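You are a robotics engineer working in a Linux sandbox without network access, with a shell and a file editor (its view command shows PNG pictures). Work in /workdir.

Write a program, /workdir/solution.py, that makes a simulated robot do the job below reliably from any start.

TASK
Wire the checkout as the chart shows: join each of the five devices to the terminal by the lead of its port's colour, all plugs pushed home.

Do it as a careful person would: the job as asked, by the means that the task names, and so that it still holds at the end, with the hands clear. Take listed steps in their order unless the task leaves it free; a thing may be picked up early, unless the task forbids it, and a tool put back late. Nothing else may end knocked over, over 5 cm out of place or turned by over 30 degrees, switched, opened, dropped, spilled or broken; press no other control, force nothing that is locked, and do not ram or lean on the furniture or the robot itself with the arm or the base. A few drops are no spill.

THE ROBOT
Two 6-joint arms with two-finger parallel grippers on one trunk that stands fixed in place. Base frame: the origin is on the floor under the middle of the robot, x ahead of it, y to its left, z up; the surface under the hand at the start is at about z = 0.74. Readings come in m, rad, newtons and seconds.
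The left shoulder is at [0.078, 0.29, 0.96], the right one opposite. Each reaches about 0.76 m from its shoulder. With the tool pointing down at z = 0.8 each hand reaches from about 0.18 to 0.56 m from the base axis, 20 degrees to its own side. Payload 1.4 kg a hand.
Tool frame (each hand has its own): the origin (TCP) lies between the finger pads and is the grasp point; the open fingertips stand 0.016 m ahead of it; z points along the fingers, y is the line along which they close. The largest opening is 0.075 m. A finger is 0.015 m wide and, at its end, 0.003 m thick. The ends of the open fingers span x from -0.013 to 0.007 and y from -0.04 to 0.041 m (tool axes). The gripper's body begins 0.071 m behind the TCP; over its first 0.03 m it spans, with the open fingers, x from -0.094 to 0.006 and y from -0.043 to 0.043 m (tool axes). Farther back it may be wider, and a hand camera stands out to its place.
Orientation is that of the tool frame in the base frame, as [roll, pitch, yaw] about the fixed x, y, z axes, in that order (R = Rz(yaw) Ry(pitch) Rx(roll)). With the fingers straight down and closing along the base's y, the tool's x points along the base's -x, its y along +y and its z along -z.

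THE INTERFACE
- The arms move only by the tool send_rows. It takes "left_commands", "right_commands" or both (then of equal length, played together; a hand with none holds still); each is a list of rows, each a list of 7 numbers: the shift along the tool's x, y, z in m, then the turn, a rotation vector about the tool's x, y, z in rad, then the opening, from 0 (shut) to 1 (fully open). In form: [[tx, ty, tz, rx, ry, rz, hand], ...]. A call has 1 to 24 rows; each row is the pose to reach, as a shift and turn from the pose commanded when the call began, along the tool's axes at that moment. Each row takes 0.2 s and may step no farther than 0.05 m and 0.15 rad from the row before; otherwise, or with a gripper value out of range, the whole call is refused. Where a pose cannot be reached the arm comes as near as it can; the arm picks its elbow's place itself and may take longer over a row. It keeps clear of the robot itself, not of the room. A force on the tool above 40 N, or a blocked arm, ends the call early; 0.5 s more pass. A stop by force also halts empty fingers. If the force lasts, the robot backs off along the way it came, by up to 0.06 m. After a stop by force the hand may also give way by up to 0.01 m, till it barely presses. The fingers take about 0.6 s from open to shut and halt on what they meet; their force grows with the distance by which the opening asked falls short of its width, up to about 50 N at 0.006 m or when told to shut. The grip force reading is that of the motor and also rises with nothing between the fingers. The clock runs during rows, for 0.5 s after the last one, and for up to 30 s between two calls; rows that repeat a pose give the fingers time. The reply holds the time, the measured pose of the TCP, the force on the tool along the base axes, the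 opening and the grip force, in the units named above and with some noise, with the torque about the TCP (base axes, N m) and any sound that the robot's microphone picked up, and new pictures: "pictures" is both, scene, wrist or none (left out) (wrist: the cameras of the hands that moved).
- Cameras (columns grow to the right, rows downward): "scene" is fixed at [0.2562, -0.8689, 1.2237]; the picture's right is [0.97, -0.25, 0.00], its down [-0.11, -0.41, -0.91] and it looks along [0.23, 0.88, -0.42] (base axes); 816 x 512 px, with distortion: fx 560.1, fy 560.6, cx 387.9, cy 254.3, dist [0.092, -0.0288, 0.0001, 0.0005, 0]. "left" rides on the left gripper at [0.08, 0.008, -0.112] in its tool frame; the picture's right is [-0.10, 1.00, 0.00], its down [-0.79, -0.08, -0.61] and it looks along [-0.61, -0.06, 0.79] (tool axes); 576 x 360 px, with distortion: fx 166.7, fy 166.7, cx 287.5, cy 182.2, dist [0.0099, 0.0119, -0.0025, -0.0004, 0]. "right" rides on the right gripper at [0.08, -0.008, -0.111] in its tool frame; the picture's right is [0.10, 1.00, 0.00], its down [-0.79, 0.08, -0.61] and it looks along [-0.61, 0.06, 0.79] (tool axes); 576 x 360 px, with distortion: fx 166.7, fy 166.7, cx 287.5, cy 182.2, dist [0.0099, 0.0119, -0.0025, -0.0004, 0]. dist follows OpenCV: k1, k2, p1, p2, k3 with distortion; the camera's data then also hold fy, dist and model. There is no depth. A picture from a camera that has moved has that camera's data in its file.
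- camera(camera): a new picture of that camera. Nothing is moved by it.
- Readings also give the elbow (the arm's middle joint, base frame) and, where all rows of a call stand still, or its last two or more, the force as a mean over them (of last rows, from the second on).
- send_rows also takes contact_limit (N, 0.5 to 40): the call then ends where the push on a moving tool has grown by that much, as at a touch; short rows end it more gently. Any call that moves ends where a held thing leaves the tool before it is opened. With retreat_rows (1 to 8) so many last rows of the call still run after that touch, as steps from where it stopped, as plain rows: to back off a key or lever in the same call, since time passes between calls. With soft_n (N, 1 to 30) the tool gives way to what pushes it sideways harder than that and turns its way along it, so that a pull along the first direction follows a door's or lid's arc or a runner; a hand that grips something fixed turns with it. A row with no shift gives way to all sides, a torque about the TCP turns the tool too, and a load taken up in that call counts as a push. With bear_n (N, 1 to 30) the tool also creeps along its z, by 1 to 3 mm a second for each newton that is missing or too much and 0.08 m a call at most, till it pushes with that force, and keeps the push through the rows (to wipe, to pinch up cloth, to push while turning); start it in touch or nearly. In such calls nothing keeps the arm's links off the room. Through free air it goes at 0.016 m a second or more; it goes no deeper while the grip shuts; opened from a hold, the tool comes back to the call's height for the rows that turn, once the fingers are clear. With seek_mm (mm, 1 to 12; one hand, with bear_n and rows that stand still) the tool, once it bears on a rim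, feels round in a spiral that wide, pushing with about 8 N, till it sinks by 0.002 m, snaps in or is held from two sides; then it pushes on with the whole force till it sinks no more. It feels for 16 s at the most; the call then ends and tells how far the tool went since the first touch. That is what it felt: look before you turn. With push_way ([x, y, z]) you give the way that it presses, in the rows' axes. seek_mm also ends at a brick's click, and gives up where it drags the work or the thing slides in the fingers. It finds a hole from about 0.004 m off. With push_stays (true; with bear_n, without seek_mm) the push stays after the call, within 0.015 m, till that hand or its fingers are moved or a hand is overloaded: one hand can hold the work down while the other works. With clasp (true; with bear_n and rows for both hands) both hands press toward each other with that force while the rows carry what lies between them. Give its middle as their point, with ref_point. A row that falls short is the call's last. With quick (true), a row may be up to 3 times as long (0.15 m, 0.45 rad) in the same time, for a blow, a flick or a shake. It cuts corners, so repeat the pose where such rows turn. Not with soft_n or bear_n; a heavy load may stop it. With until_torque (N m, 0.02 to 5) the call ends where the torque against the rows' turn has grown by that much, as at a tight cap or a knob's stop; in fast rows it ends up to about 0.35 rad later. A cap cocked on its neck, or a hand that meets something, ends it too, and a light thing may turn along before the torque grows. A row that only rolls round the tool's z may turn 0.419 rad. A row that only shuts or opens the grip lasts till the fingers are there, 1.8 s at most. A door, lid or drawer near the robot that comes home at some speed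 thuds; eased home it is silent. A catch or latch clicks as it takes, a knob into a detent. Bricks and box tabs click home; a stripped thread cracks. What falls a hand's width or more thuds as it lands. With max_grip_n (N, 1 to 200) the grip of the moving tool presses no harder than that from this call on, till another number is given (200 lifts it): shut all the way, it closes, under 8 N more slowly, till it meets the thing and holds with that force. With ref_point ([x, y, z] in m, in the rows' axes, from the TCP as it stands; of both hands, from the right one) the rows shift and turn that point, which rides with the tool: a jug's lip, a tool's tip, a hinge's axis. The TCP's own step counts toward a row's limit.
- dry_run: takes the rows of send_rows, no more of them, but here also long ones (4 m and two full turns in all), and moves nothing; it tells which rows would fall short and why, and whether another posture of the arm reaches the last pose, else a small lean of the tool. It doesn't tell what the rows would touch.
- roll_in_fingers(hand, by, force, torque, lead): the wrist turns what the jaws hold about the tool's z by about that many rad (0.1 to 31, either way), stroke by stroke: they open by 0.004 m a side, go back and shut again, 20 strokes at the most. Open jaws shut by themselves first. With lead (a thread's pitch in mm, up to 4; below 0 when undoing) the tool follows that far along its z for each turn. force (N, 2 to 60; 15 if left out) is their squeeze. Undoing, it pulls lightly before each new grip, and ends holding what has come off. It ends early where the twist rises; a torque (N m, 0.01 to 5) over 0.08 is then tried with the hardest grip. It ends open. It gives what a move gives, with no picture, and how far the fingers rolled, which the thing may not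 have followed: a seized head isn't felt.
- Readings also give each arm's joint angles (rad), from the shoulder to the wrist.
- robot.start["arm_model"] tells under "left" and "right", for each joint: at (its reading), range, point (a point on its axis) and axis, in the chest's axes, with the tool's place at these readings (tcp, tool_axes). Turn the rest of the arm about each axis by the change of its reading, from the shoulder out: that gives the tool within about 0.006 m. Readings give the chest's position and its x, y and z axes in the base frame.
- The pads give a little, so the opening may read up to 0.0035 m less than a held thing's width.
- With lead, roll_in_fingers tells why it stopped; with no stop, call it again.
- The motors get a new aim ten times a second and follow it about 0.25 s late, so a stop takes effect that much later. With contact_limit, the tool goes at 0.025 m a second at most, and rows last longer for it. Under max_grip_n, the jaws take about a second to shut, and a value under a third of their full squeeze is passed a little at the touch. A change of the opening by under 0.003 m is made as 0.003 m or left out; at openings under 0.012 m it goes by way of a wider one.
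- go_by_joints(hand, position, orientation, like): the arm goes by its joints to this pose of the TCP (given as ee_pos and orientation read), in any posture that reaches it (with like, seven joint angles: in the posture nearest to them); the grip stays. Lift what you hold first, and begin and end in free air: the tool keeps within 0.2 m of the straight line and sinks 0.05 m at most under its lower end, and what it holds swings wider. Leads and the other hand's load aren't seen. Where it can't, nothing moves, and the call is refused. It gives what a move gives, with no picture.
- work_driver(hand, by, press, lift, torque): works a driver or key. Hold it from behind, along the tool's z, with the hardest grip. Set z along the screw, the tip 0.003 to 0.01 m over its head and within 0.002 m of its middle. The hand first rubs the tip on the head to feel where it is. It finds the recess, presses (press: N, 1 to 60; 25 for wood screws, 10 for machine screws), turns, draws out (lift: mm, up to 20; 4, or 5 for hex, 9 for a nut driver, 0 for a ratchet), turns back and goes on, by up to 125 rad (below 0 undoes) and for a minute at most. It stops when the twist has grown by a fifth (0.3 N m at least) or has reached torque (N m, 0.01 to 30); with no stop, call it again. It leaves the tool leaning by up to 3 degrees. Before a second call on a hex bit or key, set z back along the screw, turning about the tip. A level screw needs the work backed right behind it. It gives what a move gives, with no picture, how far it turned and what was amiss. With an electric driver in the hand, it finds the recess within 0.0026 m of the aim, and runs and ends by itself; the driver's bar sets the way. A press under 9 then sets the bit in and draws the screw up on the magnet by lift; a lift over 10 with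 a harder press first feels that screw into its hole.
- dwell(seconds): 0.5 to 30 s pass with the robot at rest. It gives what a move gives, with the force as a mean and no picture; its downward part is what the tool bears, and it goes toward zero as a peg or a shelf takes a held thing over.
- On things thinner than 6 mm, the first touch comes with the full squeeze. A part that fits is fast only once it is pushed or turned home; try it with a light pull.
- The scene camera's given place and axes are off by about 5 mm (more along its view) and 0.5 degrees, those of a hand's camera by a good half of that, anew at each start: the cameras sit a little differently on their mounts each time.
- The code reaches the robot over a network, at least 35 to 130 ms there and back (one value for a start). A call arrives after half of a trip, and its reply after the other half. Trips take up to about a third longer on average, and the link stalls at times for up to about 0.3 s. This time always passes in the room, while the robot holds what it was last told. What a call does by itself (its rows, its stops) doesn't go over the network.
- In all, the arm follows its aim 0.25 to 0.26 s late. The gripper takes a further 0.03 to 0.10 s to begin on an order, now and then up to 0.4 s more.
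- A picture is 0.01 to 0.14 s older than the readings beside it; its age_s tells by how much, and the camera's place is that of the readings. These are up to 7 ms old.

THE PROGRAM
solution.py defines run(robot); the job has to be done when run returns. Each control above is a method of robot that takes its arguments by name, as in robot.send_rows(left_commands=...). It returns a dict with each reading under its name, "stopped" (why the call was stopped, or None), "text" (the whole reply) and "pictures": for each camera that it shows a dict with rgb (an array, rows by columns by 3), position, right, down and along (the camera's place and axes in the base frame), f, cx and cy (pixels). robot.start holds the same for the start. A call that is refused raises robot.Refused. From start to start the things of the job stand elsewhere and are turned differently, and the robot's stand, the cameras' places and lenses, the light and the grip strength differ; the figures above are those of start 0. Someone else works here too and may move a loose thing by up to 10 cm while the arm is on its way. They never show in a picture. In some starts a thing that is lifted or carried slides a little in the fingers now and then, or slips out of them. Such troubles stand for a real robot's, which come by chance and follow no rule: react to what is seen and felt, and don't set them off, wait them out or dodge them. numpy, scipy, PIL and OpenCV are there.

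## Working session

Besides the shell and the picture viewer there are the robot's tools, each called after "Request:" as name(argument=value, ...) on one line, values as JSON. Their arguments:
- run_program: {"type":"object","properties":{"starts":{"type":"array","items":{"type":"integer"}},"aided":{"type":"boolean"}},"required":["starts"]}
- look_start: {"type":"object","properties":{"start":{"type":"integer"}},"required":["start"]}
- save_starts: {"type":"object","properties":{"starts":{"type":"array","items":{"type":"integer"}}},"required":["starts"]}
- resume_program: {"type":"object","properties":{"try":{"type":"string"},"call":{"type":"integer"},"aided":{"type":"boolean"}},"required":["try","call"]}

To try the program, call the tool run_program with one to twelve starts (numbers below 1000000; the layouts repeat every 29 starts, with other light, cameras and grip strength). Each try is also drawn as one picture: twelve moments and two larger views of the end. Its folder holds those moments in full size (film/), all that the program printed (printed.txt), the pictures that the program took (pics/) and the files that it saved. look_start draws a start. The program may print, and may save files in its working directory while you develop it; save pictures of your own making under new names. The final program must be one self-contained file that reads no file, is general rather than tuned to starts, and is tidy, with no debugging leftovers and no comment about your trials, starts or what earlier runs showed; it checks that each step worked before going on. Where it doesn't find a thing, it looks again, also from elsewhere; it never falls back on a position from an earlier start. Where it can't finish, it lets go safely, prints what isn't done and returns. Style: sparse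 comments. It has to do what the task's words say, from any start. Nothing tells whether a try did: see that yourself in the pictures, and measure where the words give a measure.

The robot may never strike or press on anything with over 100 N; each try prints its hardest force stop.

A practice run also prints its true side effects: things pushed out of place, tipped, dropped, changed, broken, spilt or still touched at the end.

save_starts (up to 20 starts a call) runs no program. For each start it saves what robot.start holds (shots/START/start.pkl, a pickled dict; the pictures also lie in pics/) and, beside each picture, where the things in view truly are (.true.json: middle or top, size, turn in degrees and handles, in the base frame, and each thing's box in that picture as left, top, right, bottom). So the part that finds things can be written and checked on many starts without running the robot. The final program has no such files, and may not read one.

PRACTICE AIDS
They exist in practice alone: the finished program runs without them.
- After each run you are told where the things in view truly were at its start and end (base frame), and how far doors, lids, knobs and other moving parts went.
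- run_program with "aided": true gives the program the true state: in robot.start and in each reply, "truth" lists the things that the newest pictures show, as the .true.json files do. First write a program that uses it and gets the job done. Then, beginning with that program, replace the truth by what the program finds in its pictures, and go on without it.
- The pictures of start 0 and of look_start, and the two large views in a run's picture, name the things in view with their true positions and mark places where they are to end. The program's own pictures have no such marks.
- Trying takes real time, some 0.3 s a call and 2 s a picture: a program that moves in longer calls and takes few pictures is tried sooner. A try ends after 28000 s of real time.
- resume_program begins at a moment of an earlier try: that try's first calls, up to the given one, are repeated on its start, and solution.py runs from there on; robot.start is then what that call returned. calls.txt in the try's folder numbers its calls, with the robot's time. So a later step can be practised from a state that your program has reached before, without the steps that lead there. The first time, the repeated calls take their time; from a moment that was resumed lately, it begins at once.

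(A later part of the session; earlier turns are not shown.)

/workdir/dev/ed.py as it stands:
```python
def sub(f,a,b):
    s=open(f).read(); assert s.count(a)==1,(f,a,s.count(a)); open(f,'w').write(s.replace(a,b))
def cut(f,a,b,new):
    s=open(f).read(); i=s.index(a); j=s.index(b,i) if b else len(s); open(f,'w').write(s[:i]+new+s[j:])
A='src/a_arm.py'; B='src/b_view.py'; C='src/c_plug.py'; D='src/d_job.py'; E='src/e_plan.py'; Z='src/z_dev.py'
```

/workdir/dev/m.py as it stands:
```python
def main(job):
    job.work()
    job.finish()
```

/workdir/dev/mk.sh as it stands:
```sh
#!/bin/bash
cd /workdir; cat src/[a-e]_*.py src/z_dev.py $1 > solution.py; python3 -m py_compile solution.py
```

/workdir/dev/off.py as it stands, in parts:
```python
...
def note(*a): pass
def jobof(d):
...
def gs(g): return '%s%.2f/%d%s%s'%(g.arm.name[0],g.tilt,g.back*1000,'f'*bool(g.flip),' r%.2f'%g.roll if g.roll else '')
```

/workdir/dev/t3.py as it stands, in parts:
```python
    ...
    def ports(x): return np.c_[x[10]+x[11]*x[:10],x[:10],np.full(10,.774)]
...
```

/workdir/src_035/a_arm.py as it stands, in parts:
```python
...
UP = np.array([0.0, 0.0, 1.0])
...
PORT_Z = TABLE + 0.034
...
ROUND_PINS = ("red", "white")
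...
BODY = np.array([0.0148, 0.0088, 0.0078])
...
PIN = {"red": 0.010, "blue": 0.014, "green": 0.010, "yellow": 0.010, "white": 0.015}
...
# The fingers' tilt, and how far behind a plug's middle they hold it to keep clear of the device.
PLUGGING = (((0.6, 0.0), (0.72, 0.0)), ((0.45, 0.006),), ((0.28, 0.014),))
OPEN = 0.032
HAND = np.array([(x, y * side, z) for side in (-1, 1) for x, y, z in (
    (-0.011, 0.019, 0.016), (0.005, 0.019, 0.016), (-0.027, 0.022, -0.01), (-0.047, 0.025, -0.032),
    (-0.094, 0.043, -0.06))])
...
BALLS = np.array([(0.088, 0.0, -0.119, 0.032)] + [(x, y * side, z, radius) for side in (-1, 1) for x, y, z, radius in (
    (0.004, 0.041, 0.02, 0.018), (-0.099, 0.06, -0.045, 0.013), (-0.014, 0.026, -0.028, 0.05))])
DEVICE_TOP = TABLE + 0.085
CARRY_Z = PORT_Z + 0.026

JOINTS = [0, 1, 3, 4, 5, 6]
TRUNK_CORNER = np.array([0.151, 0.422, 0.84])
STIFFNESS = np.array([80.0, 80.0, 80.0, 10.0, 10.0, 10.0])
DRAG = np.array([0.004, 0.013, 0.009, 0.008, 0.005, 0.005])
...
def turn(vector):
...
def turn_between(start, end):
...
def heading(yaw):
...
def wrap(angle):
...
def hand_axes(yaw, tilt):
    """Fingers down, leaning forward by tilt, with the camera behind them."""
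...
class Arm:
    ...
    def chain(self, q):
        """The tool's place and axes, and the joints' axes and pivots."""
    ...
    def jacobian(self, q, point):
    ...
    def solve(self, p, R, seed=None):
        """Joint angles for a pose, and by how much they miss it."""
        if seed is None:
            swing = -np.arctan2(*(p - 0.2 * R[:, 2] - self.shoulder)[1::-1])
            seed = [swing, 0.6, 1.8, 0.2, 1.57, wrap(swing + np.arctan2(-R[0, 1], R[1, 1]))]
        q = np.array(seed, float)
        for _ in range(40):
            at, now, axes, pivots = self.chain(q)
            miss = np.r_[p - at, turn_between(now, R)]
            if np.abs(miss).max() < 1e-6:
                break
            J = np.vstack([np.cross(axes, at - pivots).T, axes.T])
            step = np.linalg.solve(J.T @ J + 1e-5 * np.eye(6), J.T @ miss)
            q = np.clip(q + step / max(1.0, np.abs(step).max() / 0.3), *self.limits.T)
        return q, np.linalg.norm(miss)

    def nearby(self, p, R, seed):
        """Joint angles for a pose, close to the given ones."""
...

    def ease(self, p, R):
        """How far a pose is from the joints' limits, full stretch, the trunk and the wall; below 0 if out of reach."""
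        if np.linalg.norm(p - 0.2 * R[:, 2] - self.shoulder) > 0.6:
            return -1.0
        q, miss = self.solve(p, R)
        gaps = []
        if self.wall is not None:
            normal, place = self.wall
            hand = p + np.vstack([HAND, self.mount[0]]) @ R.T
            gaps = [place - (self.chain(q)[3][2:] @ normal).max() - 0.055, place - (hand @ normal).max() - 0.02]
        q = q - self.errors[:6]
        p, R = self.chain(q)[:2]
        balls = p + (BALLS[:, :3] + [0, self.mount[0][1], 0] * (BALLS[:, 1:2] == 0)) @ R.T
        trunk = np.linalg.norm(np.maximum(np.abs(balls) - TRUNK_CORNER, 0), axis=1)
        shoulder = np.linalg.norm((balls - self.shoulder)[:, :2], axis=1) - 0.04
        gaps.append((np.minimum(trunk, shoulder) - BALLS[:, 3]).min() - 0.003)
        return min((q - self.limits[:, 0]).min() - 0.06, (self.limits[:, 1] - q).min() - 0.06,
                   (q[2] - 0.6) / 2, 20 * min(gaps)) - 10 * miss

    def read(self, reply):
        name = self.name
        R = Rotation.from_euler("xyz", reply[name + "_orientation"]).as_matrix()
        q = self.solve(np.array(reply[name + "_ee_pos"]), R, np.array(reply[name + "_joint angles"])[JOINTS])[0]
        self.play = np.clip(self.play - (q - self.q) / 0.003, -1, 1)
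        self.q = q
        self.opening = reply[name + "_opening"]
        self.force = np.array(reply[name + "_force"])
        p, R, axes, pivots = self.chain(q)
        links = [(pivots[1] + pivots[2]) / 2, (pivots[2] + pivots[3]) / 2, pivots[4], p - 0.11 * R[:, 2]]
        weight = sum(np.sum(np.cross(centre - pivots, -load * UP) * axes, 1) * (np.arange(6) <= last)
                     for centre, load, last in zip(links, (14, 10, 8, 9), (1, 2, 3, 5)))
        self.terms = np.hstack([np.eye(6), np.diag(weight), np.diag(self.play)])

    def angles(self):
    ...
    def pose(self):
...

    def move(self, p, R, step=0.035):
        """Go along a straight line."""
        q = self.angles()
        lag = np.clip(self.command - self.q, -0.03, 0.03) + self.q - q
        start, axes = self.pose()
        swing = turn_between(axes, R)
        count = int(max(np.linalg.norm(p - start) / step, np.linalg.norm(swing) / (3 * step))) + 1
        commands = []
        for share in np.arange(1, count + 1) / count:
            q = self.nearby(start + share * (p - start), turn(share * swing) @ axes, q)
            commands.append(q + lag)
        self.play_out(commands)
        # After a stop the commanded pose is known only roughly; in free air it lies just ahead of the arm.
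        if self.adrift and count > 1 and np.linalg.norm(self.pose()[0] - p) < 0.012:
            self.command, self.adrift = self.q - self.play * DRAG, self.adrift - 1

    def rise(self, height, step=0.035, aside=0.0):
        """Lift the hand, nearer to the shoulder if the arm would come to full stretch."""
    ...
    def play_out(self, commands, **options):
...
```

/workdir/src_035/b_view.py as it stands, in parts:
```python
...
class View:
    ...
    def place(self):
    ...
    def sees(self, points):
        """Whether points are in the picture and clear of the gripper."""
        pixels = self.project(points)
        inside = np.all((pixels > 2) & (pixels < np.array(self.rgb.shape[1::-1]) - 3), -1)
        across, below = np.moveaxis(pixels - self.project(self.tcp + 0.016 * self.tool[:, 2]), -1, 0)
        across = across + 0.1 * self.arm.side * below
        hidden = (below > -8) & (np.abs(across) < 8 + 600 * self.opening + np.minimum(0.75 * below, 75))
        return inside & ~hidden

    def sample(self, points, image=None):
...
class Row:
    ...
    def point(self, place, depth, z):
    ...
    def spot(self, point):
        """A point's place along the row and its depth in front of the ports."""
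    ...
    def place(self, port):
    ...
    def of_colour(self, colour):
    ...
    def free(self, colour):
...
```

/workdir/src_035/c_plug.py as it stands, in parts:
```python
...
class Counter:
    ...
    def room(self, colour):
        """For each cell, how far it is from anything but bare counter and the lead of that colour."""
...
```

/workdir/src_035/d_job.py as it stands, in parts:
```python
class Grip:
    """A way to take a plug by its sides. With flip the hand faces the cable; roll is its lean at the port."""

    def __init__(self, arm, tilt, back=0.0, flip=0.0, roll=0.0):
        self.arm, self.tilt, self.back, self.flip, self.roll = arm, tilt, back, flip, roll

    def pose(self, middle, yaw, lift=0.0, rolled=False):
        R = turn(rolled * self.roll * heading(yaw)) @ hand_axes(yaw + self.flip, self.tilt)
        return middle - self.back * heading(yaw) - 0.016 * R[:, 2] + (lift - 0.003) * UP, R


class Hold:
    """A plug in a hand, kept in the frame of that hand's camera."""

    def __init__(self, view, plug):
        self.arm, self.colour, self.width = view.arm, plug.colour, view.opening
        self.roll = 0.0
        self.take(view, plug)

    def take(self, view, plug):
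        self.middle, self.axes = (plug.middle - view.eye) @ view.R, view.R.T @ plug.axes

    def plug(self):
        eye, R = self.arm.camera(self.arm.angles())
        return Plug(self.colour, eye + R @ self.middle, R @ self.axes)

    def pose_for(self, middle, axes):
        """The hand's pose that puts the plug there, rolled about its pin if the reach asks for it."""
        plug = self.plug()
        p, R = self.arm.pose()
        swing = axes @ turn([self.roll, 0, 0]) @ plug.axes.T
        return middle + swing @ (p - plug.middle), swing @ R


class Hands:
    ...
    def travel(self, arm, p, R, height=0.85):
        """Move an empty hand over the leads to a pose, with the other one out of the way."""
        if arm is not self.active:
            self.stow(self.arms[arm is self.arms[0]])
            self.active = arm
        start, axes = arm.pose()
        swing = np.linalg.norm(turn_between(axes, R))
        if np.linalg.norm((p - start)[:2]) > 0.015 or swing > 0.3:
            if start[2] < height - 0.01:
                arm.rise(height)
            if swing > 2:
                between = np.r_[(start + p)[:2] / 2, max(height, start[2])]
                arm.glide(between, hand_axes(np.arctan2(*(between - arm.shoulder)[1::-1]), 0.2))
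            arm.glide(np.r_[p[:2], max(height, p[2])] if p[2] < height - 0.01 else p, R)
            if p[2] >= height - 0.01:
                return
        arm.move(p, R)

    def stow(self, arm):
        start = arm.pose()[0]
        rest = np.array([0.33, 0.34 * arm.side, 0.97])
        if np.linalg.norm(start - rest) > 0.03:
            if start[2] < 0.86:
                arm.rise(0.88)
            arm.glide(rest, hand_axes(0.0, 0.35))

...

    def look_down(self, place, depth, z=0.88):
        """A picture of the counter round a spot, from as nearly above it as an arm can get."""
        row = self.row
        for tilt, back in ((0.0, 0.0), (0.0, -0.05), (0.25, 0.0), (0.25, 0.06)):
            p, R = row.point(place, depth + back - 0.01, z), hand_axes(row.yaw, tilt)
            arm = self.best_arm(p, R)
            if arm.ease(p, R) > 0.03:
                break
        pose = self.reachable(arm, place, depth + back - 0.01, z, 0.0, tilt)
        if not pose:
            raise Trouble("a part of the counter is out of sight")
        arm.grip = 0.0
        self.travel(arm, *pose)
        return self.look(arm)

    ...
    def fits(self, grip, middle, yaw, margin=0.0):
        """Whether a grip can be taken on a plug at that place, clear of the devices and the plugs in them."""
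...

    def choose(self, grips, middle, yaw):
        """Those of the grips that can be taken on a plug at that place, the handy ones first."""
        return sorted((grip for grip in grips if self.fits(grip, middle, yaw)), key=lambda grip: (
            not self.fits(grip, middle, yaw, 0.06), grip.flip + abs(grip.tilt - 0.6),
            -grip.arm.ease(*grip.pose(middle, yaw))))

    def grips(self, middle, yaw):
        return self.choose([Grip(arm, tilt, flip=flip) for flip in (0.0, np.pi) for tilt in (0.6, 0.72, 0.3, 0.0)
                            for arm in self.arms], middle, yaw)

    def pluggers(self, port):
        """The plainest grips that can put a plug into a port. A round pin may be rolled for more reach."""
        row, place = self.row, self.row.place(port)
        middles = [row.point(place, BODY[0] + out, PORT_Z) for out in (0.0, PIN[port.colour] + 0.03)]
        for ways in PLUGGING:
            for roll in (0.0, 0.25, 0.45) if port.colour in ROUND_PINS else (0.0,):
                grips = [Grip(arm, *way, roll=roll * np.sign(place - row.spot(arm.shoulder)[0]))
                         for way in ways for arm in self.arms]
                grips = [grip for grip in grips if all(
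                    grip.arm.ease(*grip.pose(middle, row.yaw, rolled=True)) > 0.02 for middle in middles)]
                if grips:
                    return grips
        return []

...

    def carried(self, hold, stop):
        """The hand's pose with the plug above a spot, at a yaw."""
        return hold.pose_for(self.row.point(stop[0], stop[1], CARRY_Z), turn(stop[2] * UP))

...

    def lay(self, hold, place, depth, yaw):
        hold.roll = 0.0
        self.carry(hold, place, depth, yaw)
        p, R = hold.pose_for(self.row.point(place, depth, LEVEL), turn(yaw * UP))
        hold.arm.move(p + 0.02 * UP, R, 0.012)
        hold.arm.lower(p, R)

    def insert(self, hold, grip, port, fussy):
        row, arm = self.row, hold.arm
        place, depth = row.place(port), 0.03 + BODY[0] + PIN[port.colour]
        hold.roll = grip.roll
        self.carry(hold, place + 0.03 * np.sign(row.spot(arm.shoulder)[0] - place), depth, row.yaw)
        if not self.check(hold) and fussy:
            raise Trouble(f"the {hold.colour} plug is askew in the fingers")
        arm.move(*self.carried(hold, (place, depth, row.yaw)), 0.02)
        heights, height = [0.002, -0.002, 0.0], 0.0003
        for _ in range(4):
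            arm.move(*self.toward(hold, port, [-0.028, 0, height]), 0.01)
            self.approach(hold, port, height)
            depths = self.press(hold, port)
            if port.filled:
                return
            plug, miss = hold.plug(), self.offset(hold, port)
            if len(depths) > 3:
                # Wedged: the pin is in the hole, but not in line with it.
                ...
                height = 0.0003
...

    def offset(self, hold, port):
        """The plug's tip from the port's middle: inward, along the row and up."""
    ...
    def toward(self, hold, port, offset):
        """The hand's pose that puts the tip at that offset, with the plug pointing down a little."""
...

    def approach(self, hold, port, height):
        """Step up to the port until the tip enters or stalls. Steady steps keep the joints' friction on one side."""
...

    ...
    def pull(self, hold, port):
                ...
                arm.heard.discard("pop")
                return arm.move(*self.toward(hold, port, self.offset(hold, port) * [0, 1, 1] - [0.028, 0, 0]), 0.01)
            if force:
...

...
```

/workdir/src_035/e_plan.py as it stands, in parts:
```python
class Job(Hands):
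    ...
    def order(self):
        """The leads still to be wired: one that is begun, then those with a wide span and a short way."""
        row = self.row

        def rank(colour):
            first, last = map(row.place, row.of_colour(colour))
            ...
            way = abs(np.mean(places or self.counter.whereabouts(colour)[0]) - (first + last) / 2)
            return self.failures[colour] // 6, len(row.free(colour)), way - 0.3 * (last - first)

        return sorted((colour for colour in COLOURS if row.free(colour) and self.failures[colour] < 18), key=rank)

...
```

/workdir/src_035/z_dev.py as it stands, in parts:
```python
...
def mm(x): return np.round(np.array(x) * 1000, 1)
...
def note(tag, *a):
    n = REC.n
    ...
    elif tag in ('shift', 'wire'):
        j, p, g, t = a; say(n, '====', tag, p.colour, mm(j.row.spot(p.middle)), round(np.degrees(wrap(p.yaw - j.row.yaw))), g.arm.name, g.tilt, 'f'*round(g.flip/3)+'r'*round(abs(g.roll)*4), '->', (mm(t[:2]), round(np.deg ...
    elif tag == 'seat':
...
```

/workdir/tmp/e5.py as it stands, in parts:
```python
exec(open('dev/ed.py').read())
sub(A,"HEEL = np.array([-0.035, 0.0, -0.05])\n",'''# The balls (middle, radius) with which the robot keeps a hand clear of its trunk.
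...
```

View /workdir/tmp/a.png

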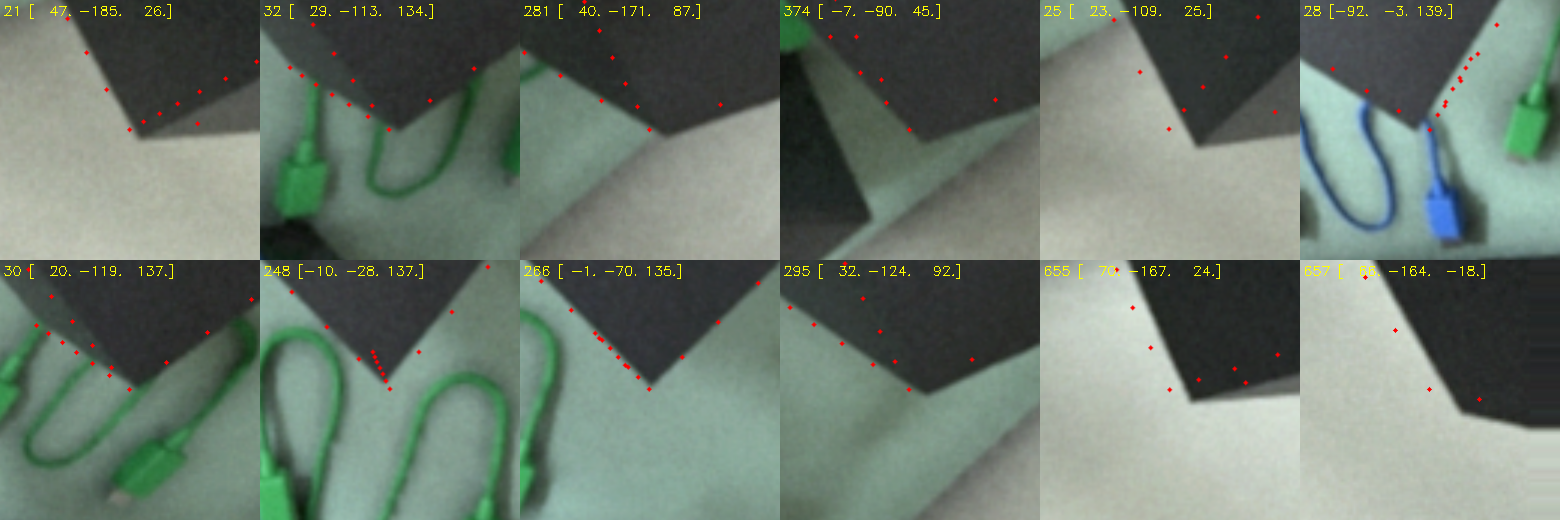

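```bash
cd /workdir; cat > dev/u6.py <<'E'
exec(open('dev/off.py').read())
def gap(arm,q):
    p,R=arm.chain(q)[:2]
    balls = p + (BALLS[:, :3] + [0, arm.mount[0][1], 0] * (BALLS[:, 1:2] == 0)) @ R.T
    g=np.linalg.norm(np.maximum(np.abs(balls) - TRUNK_CORNER, 0), axis=1)-BALLS[:,3]
    return g.min()*1000,balls[0]
for d in ('033_start7','033_start24'):
    job,row=jobof(d); arm=job.arms[0]; print(d,row.spot(TRUNK_CORNER))
    port=row.of_colour('blue')[1]
    for tilt,back in ((0.28,0.014),(0.22,0.018),(0.12,0.018)):
      for out in (0.012,0.004):
        g=Grip(arm,tilt,back); mid=row.point(row.place(port),BODY[0]+out,PORT_Z); q=arm.solve(*g.pose(mid,row.yaw))[0]
        tip=mid+row.inward*0.029
        o=[]
        for f in (0,6,12,17,22,24,27,30):
            lag=arm.jacobian(q,tip)[:3].T@(f*(row.inward-0.06*UP))/STIFFNESS
            x,b=gap(arm,q+lag); o.append('%d:%.0f'%(f,x))
        print(tilt,out,' '.join(o),row.spot(b),b[2],lag)
E
python3 dev/u6.py; grep -n "def pulse" -A8 src/a_arm.py | head -3; sed -n 1,60p dev/x6.py; grep -E "^(3[89][0-9]|40[0-9]) " runs/033_start24/notes.txt | cut -c1-130 | head -40
```

```text
033_start7 [0.1959 0.1704]
0.28 0.012 0:7 6:23 12:57 17:90 22:123 24:137 27:158 30:178 [ 0.2209 -0.0256] 0.9123528564064785 [ 0.0103 -0.0626 -0.1596 -0.7501 -0.0526 -0.0001]
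0.28 0.004 0:9 6:30 12:65 17:97 22:131 24:144 27:165 30:186 [ 0.2203 -0.0332] 0.9128554768945097 [ 0.0103 -0.0624 -0.159  -0.7503 -0.0511 -0.0001]
0.22 0.012 0:14 6:27 12:59 17:91 22:125 24:138 27:159 30:179 [ 0.2203 -0.0274] 0.9108467913884429 [ 0.0103 -0.0626 -0.1591 -0.756  -0.0522 -0.0001]
0.22 0.004 0:17 6:34 12:67 17:98 22:132 24:146 27:166 30:187 [ 0.2197 -0.0349] 0.9113464589326806 [ 0.0103 -0.0624 -0.1584 -0.7562 -0.0507 -0.0001]
0.12 0.012 0:28 6:40 12:69 17:99 22:132 24:145 27:165 30:186 [ 0.2189 -0.0355] 0.9073558872795494 [ 0.0103 -0.0626 -0.1573 -0.7611 -0.0497 -0.0001]
0.12 0.004 0:31 6:46 12:76 17:106 22:139 24:152 27:173 30:193 [ 0.2184 -0.0429] 0.9078484094493571 [ 0.0103 -0.0625 -0.1564 -0.7613 -0.0484 -0.0001]
033_start24 [0.1811 0.1214]
0.28 0.012 0:4 6:-2 12:16 17:45 22:79 24:92 27:113 30:134 [ 0.2059 -0.0277] 0.9092417289819228 [ 0.0081 -0.0636 -0.1623 -0.7503 -0.0505  0.0001]
0.28 0.004 0:4 6:-0 12:22 17:52 22:86 24:100 27:121 30:141 [ 0.2053 -0.0355] 0.9097414522276066 [ 0.0081 -0.0635 -0.1621 -0.7505 -0.0487  0.0001]
0.22 0.012 0:12 6:3 12:19 17:47 22:80 24:94 27:115 30:135 [ 0.2053 -0.0298] 0.9077116606701672 [ 0.0081 -0.0637 -0.1622 -0.7563 -0.0498  0.0001]
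0.22 0.004 0:12 6:5 12:24 17:54 22:87 24:101 27:122 30:143 [ 0.2047 -0.0376] 0.9082195062362323 [ 0.0081 -0.0635 -0.1619 -0.7565 -0.0482  0.0001]
0.12 0.012 0:22 6:13 12:28 17:55 22:87 24:101 27:121 30:142 [ 0.2038 -0.0388] 0.9041708400047292 [ 0.0081 -0.0637 -0.1615 -0.7614 -0.0469  0.0001]
0.12 0.004 0:22 6:15 12:34 17:62 22:94 24:108 27:128 30:149 [ 0.2033 -0.0464] 0.9046961970286923 [ 0.0081 -0.0635 -0.161  -0.7615 -0.0454  0.0001]
312:    def pulse(self, point, force, travel=0.0):
313-        """Push at a point by the joints' springs. The force rises and falls again within one call."""
314-        lag = self.jacobian(self.angles(), point)[:3].T @ force / STIFFNESS
def main(job):
    global SLANT
    row = job.row
    job.survey(); job.counter = Counter(row)
    job.scan(-0.2, 0.15); job.search('white')
    port = row.of_colour('white')[0]
    real = job.close_on
    job.close_on = lambda grip, plug, lift, *a, **k: real(grip, plug, 0.004, *a, **k)
    for i in range(8):
        SLANT = (i + int(row.places[0] * 1e6)) % 2
        job.search('white')
        plug = min(job.counter.plugs['white'], key=lambda p: row.spot(p.middle)[0])
        grips = job.choose(job.pluggers(port), plug.middle, plug.yaw)
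        def action(hold, grip=None):
            grip = grips[0]; arm = hold.arm
            place, depth = row.place(port), 0.03 + BODY[0] + PIN[port.colour]
            job.carry(hold, place + 0.03 * np.sign(row.spot(arm.shoulder)[0] - place), depth, row.yaw)
            job.check(hold)
            arm.move(*job.carried(hold, (place, depth, row.yaw)), 0.02)
            arm.move(*job.toward(hold, port, [-0.028, 0, 0.0003]), 0.01)
            job.approach(hold, port, 0.0003)
            d = job.press(hold, port)
            say(REC.n, 'RESULT', SLANT, port.filled, mm(d))
            job.pull(hold, port)
            job.lay(hold, place - 0.01, 0.1, row.yaw)
        try:
            if grips: note('wire', job, plug, grips[0], port); job.handle(grips[0], plug, action)
            else: job.shift(plug, lambda s: 0 * s[..., 0], job.pluggers(port))
        except Trouble as t: note('TROUBLE', t)
380 look left 5 [ 0.   0.4  0.6 -0.3 -4.6  1.5]
381   step [-4.8 -0.8  1.1] [-0.1  0.3 -0.2] [281. 413. 778.] -45.0 92
382   step [-2.4  0.2  0.9] [-0.6  0.4 -0. ] [282. 415. 778.] -45.0 92
383   step [-1.3  1.  -0.6] [-0.8  0.7 -0. ] [282. 416. 777.] -45.0 91
384   step [2.5 0.  0.7] [-0.6  0.5  0.1] [286. 418. 778.] -45.0 92
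385   step [ 4.5 -0.4  0.5] [-0.6  0.5 -0. ] [287. 419. 778.] -45.0 92
386   lean [ 5.2 -0.1  0.4] [-0.5  0.5 -0. ] 6 [287. 419. 777.] -45.0 91
387   lean [ 5.2 -0.   0.2] [-0.5  0.5  0. ] 12 [287. 419. 777.] -45.0 91
388   lean [ 5.4  0.5 -0.4] [-0.7  0.5  0.1] 22 [287. 419. 777.] -45.0 91
389   end [ 4.8  0.6 -1.3] [-0.9  0.6  0.1] [287. 420. 776.] -45.0 91
391   step [-25.7   0.    0. ] [-0.7  0.8 -0. ] [268. 400. 774.] -45.0 91
392   step [-22.2  -1.    0.7] [-0.6  0.4 -0.1] [272. 403. 775.] -45.0 92
393   step [-15.4   0.9   2.1] [-0.3  0.3  0.1] [275. 408. 776.] -45.0 92
394   step [-12.7   0.7  -1. ] [-0.5  0.6  0.3] [277. 410. 773.] -45.0 92
395 look left 5 [ 0.   0.3  0.5 -0.3 -4.8  1.5]
396   step [-3.9 -1.4  1.1] [-0.1  0.3 -0.1] [285. 415. 775.] -45.0 92
397   step [-1.5  1.3  0.3] [-0.5  0.5  0.1] [285. 419. 774.] -45.0 92
398   step [-0.7  0.1 -0.4] [-0.9  0.7  0.1] [286. 418. 774.] -45.0 91
399   step [ 0.8 -0.3 -0.4] [-1.1  0.8  0.1] [288. 419. 774.] -45.0 91
400   step [ 1.1 -0.4 -0.3] [-1.1  1.  -0.4] [288. 419. 774.] -45.0 91
401   step [ 1.2  0.2 -0.5] [-0.9  1.  -0.2] [288. 419. 774.] -45.0 91
402   step [ 1.2 -0.1 -0.5] [-1.   1.  -0.3] [288. 419. 774.] -45.0 91
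403   lean [ 3.7 -0.1 -0.2] [-0.6  0.6 -0.2] 6 [289. 421. 774.] -45.0 91
404   lean [ 6.  -0.3 -0.2] [-0.4  0.4  0.1] 12 [291. 422. 773.] -45.0 92
405    ['heard: snap']
405   lean [10.6 -0.4 -0.2] [ 0.1 -0.1  0.1] 22 [294. 426. 773.] -45.0 92
406   end [10.1 -0.4 -0.2] [-0.  -0.1  0.2] [294. 426. 773.] -45.0 92
```

```bash
cd /workdir; cat > tmp/p.py <<'E'
exec(open('dev/ed.py').read())
sub(A,"PLUGGING = (((0.6, 0.0), (0.72, 0.0)), ((0.45, 0.006),), ((0.28, 0.014),))",
"""PLUGGING = (((0.6, 0.0), (0.72, 0.0)), ((0.45, 0.006),), ((0.28, 0.014),), ((0.22, 0.018),))
TAKING = ((0.6, 0.0), (0.72, 0.0), (0.3, 0.0), (0.22, 0.012), (0.1, 0.008), (0.0, 0.0))""")
sub(A,"CARRY_Z = PORT_Z + 0.026\n","""CARRY_Z = PORT_Z + 0.026
# Ways for a carried plug to get round the trunk, nearer to the row or higher, the slightest first.
DODGES = sorted(((0.02 * i, 0.025 * j) for i in range(9) for j in range(4)), key=lambda way: way[0] + 3.1 * way[1])
""")
sub(A,"TRUNK_CORNER = np.array([0.151, 0.422, 0.84])\n","TRUNK = np.array([0.161, 0.433, 0.86])\nTRUNK_CORE = TRUNK - [0.01, 0.011, 0.02]\n")
cut(A,"    def ease(self","    def read(self",'''    def clearance(self, p, R):
        """How far the hand is from the trunk and the shoulder."""
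        balls = p + (BALLS[:, :3] + [0, self.mount[0][1], 0] * (BALLS[:, 1:2] == 0)) @ R.T
        trunk = np.linalg.norm(np.maximum(np.abs(balls) - TRUNK_CORE, 0), axis=1)
        shoulder = np.linalg.norm((balls - self.shoulder)[:, :2], axis=1) - 0.04
        return (np.minimum(trunk, shoulder) - BALLS[:, 3]).min()

    def ease(self, p, R):
        """How far a pose is from the joints' limits, full stretch, the trunk and the wall; below 0 if out of reach."""
        if np.linalg.norm(p - 0.2 * R[:, 2] - self.shoulder) > 0.6:
            return -1.0
        q, miss = self.solve(p, R)
        reading = q - self.errors[:6]
        gaps = [self.clearance(p, R) - 0.003, self.clearance(*self.chain(reading)[:2]) - 0.002]
        if self.wall is not None:
            normal, place = self.wall
            hand = p + np.vstack([HAND, self.mount[0]]) @ R.T
            gaps += [place - (self.chain(q)[3][2:] @ normal).max() - 0.055, place - (hand @ normal).max() - 0.015]
        return min((reading - self.limits[:, 0]).min() - 0.06, (self.limits[:, 1] - reading).min() - 0.06,
                   (reading[2] - 0.6) / 2, 20 * min(gaps)) - 10 * miss

''')
cut(A,"    def move(self","        self.play_out(commands)\n",'''    def move(self, p, R, step=0.035, by=()):
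        """Go along straight lines to a pose, by way of others."""
        q = self.angles()
        lag = np.clip(self.command - self.q, -0.03, 0.03) + self.q - q
        poses, commands = [self.pose(), *by, (p, R)], []
        for (start, axes), (end, turned) in zip(poses, poses[1:]):
            swing = turn_between(axes, turned)
            count = int(max(np.linalg.norm(end - start) / step, np.linalg.norm(swing) / (3 * step))) + 1
            for share in np.arange(1, count + 1) / count:
                q = self.nearby(start + share * (end - start), turn(share * swing) @ axes, q)
                commands.append(q + lag)
''')
sub(A,"if self.adrift and count > 1 and","if self.adrift and len(commands) > 1 and")
sub(A,"seed = [swing, 0.6,","seed = [self.side * swing, 0.6,") if 0 else None
sub(B,'''"""Whether points are in the picture and clear of the gripper."""''','''"""Whether points are in the picture and clear of the gripper and the trunk."""''')
sub(B,"        return inside & ~hidden\n","""        share = np.clip((TRUNK[2] - points[..., 2:]) / np.maximum(self.eye[2] - points[..., 2:], 1e-3), 0, 1)
        behind = np.all(np.abs(points + share * (self.eye - points))[..., :2] < TRUNK[:2], -1)
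        return inside & ~hidden & ~behind
""")
cut(D,"class Grip:","class Hold:",'''class Grip:
    """A way to take a plug by its sides. With flip the hand faces the cable.

    The hand leans sideways by lean as it takes the plug, and by roll at the port.
    """

    def __init__(self, arm, tilt, back=0.0, flip=0.0, lean=0.0, roll=0.0):
        self.arm, self.tilt, self.back, self.flip, self.lean, self.roll = arm, tilt, back, flip, lean, roll

    def pose(self, middle, yaw, lift=0.0, rolled=False):
        R = turn((self.lean + rolled * self.roll) * heading(yaw)) @ hand_axes(yaw + self.flip, self.tilt)
        return middle - self.back * heading(yaw) - 0.016 * R[:, 2] + (lift - 0.003) * UP, R


''')
sub(D,"""            if start[2] < height - 0.01:
                arm.rise(height)
""","""            if min(arm.clearance(np.r_[point[:2], height], turned)
                   for point in np.linspace(start, p, 12) for turned in (axes, R)) < 0.006:
                height = 0.895
            if start[2] < height - 0.01:
                arm.rise(height)
""")
sub(D,"""            if start[2] < 0.86:
                arm.rise(0.88)""","""            if start[2] < 0.88:
                arm.rise(0.895)""")
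sub(D,"def look_down(self, place, depth, z=0.88):","def look_down(self, place, depth, z=0.89):")
cut(D,"    def choose(self","    def pluggers(self",'''    def choose(self, grips, middle, yaw):
        """Those of the grips that can be taken on a plug at that place, the handy ones first."""
        return sorted((grip for grip in grips if self.fits(grip, middle, yaw)), key=lambda grip: (
            not self.fits(grip, middle, yaw, 0.06), grip.flip + abs(grip.tilt - 0.6) + 3 * abs(grip.lean),
            -grip.arm.ease(*grip.pose(middle, yaw))))

    def grips(self, middle, yaw):
        grips = [Grip(arm, *way, flip) for flip in (0.0, np.pi) for way in TAKING for arm in self.arms]
        return self.choose(grips + [Grip(self.arms[0], 0.3, lean=0.3)], middle, yaw)

''')
sub(D,"for out in (0.0, PIN[port.colour] + 0.03)]\n        for ways in PLUGGING:\n            for roll in (0.0, 0.25, 0.45) if port.colour in ROUND_PINS else (0.0,):\n",
      "for out in (0.0, PIN[port.colour] + 0.018)]\n        for ways in PLUGGING:\n            for roll in (0.0, 0.25, 0.45) if port.colour in ROUND_PINS else (0.0,):\n")
cut(D,"    def carried(self","    def lay(self",'''    def carried(self, hold, place, depth, yaw):
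        """The hand's pose with the plug above a spot, or as near to that as the arm can get with ease."""
        poses = [hold.pose_for(self.row.point(place, max(depth - inward, min(depth, 0.045)), CARRY_Z + lift),
                               turn(yaw * UP)) for inward, lift in DODGES]
        return next((pose for margin in (0.1, 0.0) for pose in poses if hold.arm.ease(*pose) > margin), poses[0])

    def carry(self, hold, place, depth, yaw):
        """Bring the held plug over the others to above a spot. A loose lead is towed well out from the ports."""
        plug = hold.plug()
        start, now = self.row.spot(plug.middle)
        stops = np.array([(start, max(now, 0.045), yaw + wrap(plug.yaw - yaw)), (place, depth, yaw)])
        if len(self.row.free(hold.colour)) == 2 and abs(place - start) > 0.15:
            stops = np.insert(stops, 1, [(start + 0.2 * (place - start), 0.19, yaw), (place, 0.19, yaw)], 0)
        poses = [self.carried(hold, *stop) for a, b in zip(stops, stops[1:])
                 for stop in np.linspace(a, b, 2 + int(np.linalg.norm((b - a) / [0.019, 0.019, 0.06])))[:-1]]
        note("route", [mm(np.r_[self.row.spot(p), p[2]]).round().tolist() for p, R in poses[::3]])  #D
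        hold.arm.move(*self.carried(hold, place, depth, yaw), 0.02, poses)

''')
sub(D,"arm.move(*self.carried(hold, (place, depth, row.yaw)), 0.02)","arm.move(*self.carried(hold, place, depth, row.yaw), 0.02)")
sub(D,"arm.move(*self.toward(hold, port, [-0.028, 0, height]), 0.01)","arm.move(*self.run_up(hold, port, [0, 0, height]), 0.01)")
sub(D,"return arm.move(*self.toward(hold, port, self.offset(hold, port) * [0, 1, 1] - [0.028, 0, 0]), 0.01)","return arm.move(*self.run_up(hold, port, self.offset(hold, port) * [0, 1, 1]), 0.01)")
sub(D,"    def approach(self",'''    def run_up(self, hold, port, offset):
        """The hand's pose with the tip some way before a port, as far as there is room."""
        poses = [self.toward(hold, port, offset - np.array([gap, 0, 0])) for gap in (0.028, 0.022, 0.016)]
        return next((pose for pose in poses if hold.arm.ease(*pose) > 0.06), poses[-1])

    def approach(self''')
sub(E,"""            return self.failures[colour] // 6, len(row.free(colour)), way - 0.3 * (last - first)
""","""            tight = any(grip.tilt < 0.3 for port in row.free(colour) for grip in self.pluggers(port))
            return self.failures[colour] // 6, len(row.free(colour)), way - 0.3 * (last - first) + tight
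""")
sub(E,"then those with a wide span and a short way.\"\"\"","then those with a wide span and a short way.\n\n        A lead that closes the gap between the trunk and the row comes last.\n        \"\"\"")
sub(Z,"'f'*round(g.flip/3)+","'f'*round(g.flip/3)+'l'*bool(g.lean)+")
E
python3 tmp/p.py; sed -i 's/TRUNK_CORNER/TRUNK_CORE/' dev/u*.py
cat > dev/u7.py <<'E'
exec(open('dev/off.py').read())
for d in ('033_start7','033_start24','032_start10','032_start0'):
    job,row=jobof(d); print(d)
    print('  ',[(port.colour,[gs(g) for g in job.pluggers(port)]) for port in sorted(row.ports,key=row.place)[-3:]])
    for t in row.log[0]['truth']:
        if 'plug' in t['name'] and d<'033_z' and d>'033':
            c=np.array(t['centre']); yaw=np.radians(t['yaw']+90)
            print('  ',t['name'],row.spot(c),' '.join(gs(g)+'L'*bool(g.lean) for g in job.grips(c,yaw))[:100])
    # seed check for right arm
    a=job.arms[1]; bad=0
    for x in np.arange(0.2,0.55,0.05):
        for y in np.arange(-0.6,0.3,0.05):
            for yaw in (-0.7,0,0.7):
                p,R=np.array([x,y,0.78]),hand_axes(yaw,0.6); sw=-np.arctan2(*(p - 0.2 * R[:, 2] - a.shoulder)[1::-1])
                m1=a.solve(p,R)[1]; m2=a.solve(p,R,[-sw,0.6,1.8,0.2,1.57,-wrap(sw + np.arctan2(-R[0, 1], R[1, 1]))])[1]
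                bad+=np.array([m1>1e-3>m2,m2>1e-3>m1])
    print('seed',bad)
E
python3 dev/u7.py
```

```text
033_start7
   [('red', ['l0.60/0', 'l0.72/0']), ('red', ['l0.60/0', 'l0.72/0']), ('blue', ['l0.28/14'])]
   blue plug [0.1414 0.0432] l0.10/8 l0.30/0L
   blue plug [0.0338 0.0562] l0.60/0 l0.72/0 l0.30/0 l0.22/12 l0.10/8 l0.30/0L
   red plug [-0.0178  0.0507] l0.60/0 l0.72/0 l0.30/0 l0.22/12 l0.10/8 l0.30/0L
   red plug [-0.1252  0.0468] l0.60/0 l0.72/0 l0.30/0 l0.22/12 l0.10/8 l0.30/0L
   green plug [0.2997 0.0506] l0.30/0 l0.22/12 l0.10/8 l0.30/0L
   green plug [0.2031 0.099 ] l0.10/8
   yellow plug [-0.3564  0.0379] 
   yellow plug [-0.4448 -0.0238] 
   white plug [-0.186   0.0433] l0.60/0 l0.72/0 l0.30/0 l0.22/12 l0.10/8 l0.30/0L l0.10/8f l0.00/0f
   white plug [-0.2933  0.0266] l0.72/0 l0.60/0
seed [0 0]
033_start24
   [('red', ['l0.60/0', 'l0.72/0']), ('red', ['l0.28/14']), ('blue', ['l0.28/14'])]
   blue plug [0.1192 0.053 ] 
   blue plug [0.0119 0.0629] l0.60/0 l0.30/0 l0.22/12 l0.10/8 l0.30/0L l0.72/0
   red plug [-0.0263  0.1162] l0.60/0 l0.72/0 r0.72/0 l0.30/0 l0.22/12 l0.10/8 l0.00/0 l0.30/0L l0.10/8f l0.00/0f
   red plug [-0.1329  0.0977] l0.60/0 r0.60/0 l0.72/0 r0.72/0 l0.30/0 l0.22/12 l0.10/8 l0.30/0L l0.22/12f l0.10/8f l0.00/0f
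   green plug [0.3288 0.037 ] l0.30/0L
   green plug [0.2211 0.0285] 
   yellow plug [-0.3254  0.1494] l0.60/0 r0.60/0 l0.72/0 r0.72/0 l0.30/0 l0.22/12 l0.10/8
   yellow plug [-0.418   0.2049] r0.60/0 r0.72/0 l0.72/0 r0.30/0 r0.22/12
   white plug [-0.1922  0.0745] l0.60/0 l0.72/0 r0.72/0 l0.30/0 l0.22/12 l0.10/8 l0.30/0L l0.22/12f l0.10/8f l0.00/0f
   white plug [-0.2969  0.0468] l0.60/0 l0.72/0 l0.30/0 l0.22/12 l0.10/8f l0.00/0f l0.10/8 l0.22/12f
seed [0 0]
032_start10
   [('red', ['l0.60/0', 'l0.72/0']), ('red', ['l0.60/0', 'l0.72/0']), ('blue', ['l0.60/0', 'l0.72/0'])]
seed [0 0]
032_start0
   [('red', ['l0.60/0', 'r0.60/0', 'l0.72/0', 'r0.72/0']), ('red', ['l0.60/0', 'l0.72/0']), ('blue', ['l0.60/0', 'l0.72/0'])]
seed [0 0]
```

```bash
cd /workdir; cat > tmp/p.py <<'E'
exec(open('dev/ed.py').read())
sub(A,"((0.28, 0.014),), ((0.22, 0.018),))","((0.23, 0.018),))")
E
python3 tmp/p.py; dev/mk.sh dev/m.py
```

```text
(no output)
```

Request:
run_program(starts=[7,24], aided=true)

```text
start 7: the program ran to its end; ended at 1013 s after 809 calls; force stops 1, the hardest at 40 N; side effects: none; picture: runs/037_start7/film.png
truly, at the start (base frame, m): blue lead middle [0.284, 0.407, 0.743]; blue plug middle [0.28, 0.472, 0.748], turned -52.0 degrees; blue plug middle [0.346, 0.386, 0.748], turned -52.0 degrees; red lead middle [0.401, 0.29, 0.743]; red plug middle [0.386, 0.353, 0.748], turned -44.0 degrees; red plug middle [0.464, 0.279, 0.748], turned -43.0 degrees; green lead middle [0.147, 0.518, 0.743]; green plug middle [0.164, 0.58, 0.748], turned -72.0 degrees; green plug middle [0.197, 0.477, 0.748], turned -72.0 degrees; yellow lead middle [0.678, 0.075, 0.743]; yellow plug middle [0.632, 0.12, 0.748], turned -13.0 degrees; yellow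 plug middle [0.738, 0.1, 0.748], turned -9.0 degrees; white lead middle [0.53, 0.177, 0.743]; white plug middle [0.509, 0.238, 0.748], turned -37.0 degrees; white plug middle [0.596, 0.173, 0.748], turned -37.0 degrees; wiring chart middle [0.624, 0.553, 0.873], turned -48.0 degrees
truly, at the end (base frame, m): blue lead middle [0.241, 0.477, 0.76]; blue plug middle [0.259, 0.535, 0.774], turned -45.0 degrees; blue plug middle [0.269, 0.483, 0.751], turned -72.0 degrees; red lead middle [0.331, 0.409, 0.762]; red plug middle [0.33, 0.461, 0.774], turned -45.0 degrees; red plug middle [0.379, 0.411, 0.774], turned -47.0 degrees; green lead middle [0.467, 0.268, 0.761]; green plug middle [0.456, 0.334, 0.775], turned -45.0 degrees; green plug middle [0.533, 0.257, 0.774], turned -45.0 degrees; yellow lead middle [0.678, 0.075, 0.743]; yellow plug middle [0.632, 0.12, 0.748], turned -13.0 degrees; yellow plug middle [0.738, 0.1, 0.748], turned -9.0 degrees; white lead middle [0.544, 0.122, 0.743]; white plug middle [0.514, 0.167, 0.748], turned -36.0 degrees; white plug middle [0.594, 0.155, 0.748], turned 11.0 degrees; wiring chart middle [0.624, 0.553, 0.873], turned -48.0 degrees
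A look at the counter failed: a part of the counter is out of sight
Not wired: the blue, yellow, white lead.
cpu 67.562773012 FILLED 5 {'red': 0, 'blue': 3, 'green': 0, 'yellow': 6, 'white': 6}

start 24: the program ran to its end; ended at 627 s after 467 calls; force stops 1, the hardest at 40 N; side effects: none; picture: runs/037_start24/film.png
truly, at the start (base frame, m): blue lead middle [0.251, 0.365, 0.743]; blue plug middle [0.243, 0.429, 0.748], turned -49.0 degrees; blue plug middle [0.314, 0.348, 0.748], turned -49.0 degrees; red lead middle [0.331, 0.223, 0.743]; red plug middle [0.305, 0.283, 0.748], turned -34.0 degrees; red plug middle [0.395, 0.223, 0.748], turned -34.0 degrees; green lead middle [0.122, 0.524, 0.743]; green plug middle [0.102, 0.585, 0.748], turned -39.0 degrees; green plug middle [0.186, 0.517, 0.748], turned -39.0 degrees; yellow lead middle [0.481, -0.008, 0.743]; yellow plug middle [0.499, 0.053, 0.748], turned -74.0 degrees; yellow plug middle [0.528, -0.051, 0.748], turned -74.0 degrees; white lead middle [0.483, 0.141, 0.743]; white plug middle [0.454, 0.199, 0.748], turned -29.0 degrees; white plug middle [0.549, 0.147, 0.748], turned -29.0 degrees; wiring chart middle [0.584, 0.541, 0.873], turned -46.0 degrees
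truly, at the end (base frame, m): blue lead middle [0.251, 0.365, 0.743]; blue plug middle [0.243, 0.429, 0.748], turned -49.0 degrees; blue plug middle [0.314, 0.348, 0.748], turned -49.0 degrees; red lead middle [0.274, 0.153, 0.743]; red plug middle [0.281, 0.21, 0.748], turned -71.0 degrees; red plug middle [0.332, 0.135, 0.748], turned -45.0 degrees; green lead middle [0.117, 0.473, 0.743]; green plug middle [0.073, 0.512, 0.748], turned -15.0 degrees; green plug middle [0.176, 0.508, 0.748], turned 1.0 degrees; yellow lead middle [0.44, 0.21, 0.772]; yellow plug middle [0.395, 0.325, 0.774], turned -45.0 degrees; yellow plug middle [0.554, 0.166, 0.774], turned -46.0 degrees; white lead middle [0.473, 0.165, 0.793]; white plug middle [0.447, 0.275, 0.774], turned -46.0 degrees; white plug middle [0.611, 0.109, 0.774], turned -46.0 degrees; wiring chart middle [0.584, 0.541, 0.873], turned -46.0 degrees
A look at the counter failed: the left arm was stopped: a pose was out of reach
A look at the counter failed: the left arm was stopped: a pose was out of reach
A look at the counter failed: the left arm was stopped: a pose was out of reach
A look at the counter failed: the left arm was stopped: a pose was out of reach
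A look at the counter failed: the left arm was stopped: a pose was out of reach
A look at the counter failed: the left arm was stopped: a pose was out of reach
A look at the counter failed: the left arm was stopped: a pose was out of reach
Not wired: the red, blue, green lead.
cpu 53.941325075 FILLED 4 {'red': 1, 'blue': 2, 'green': 8, 'yellow': 3, 'white': 1}
```

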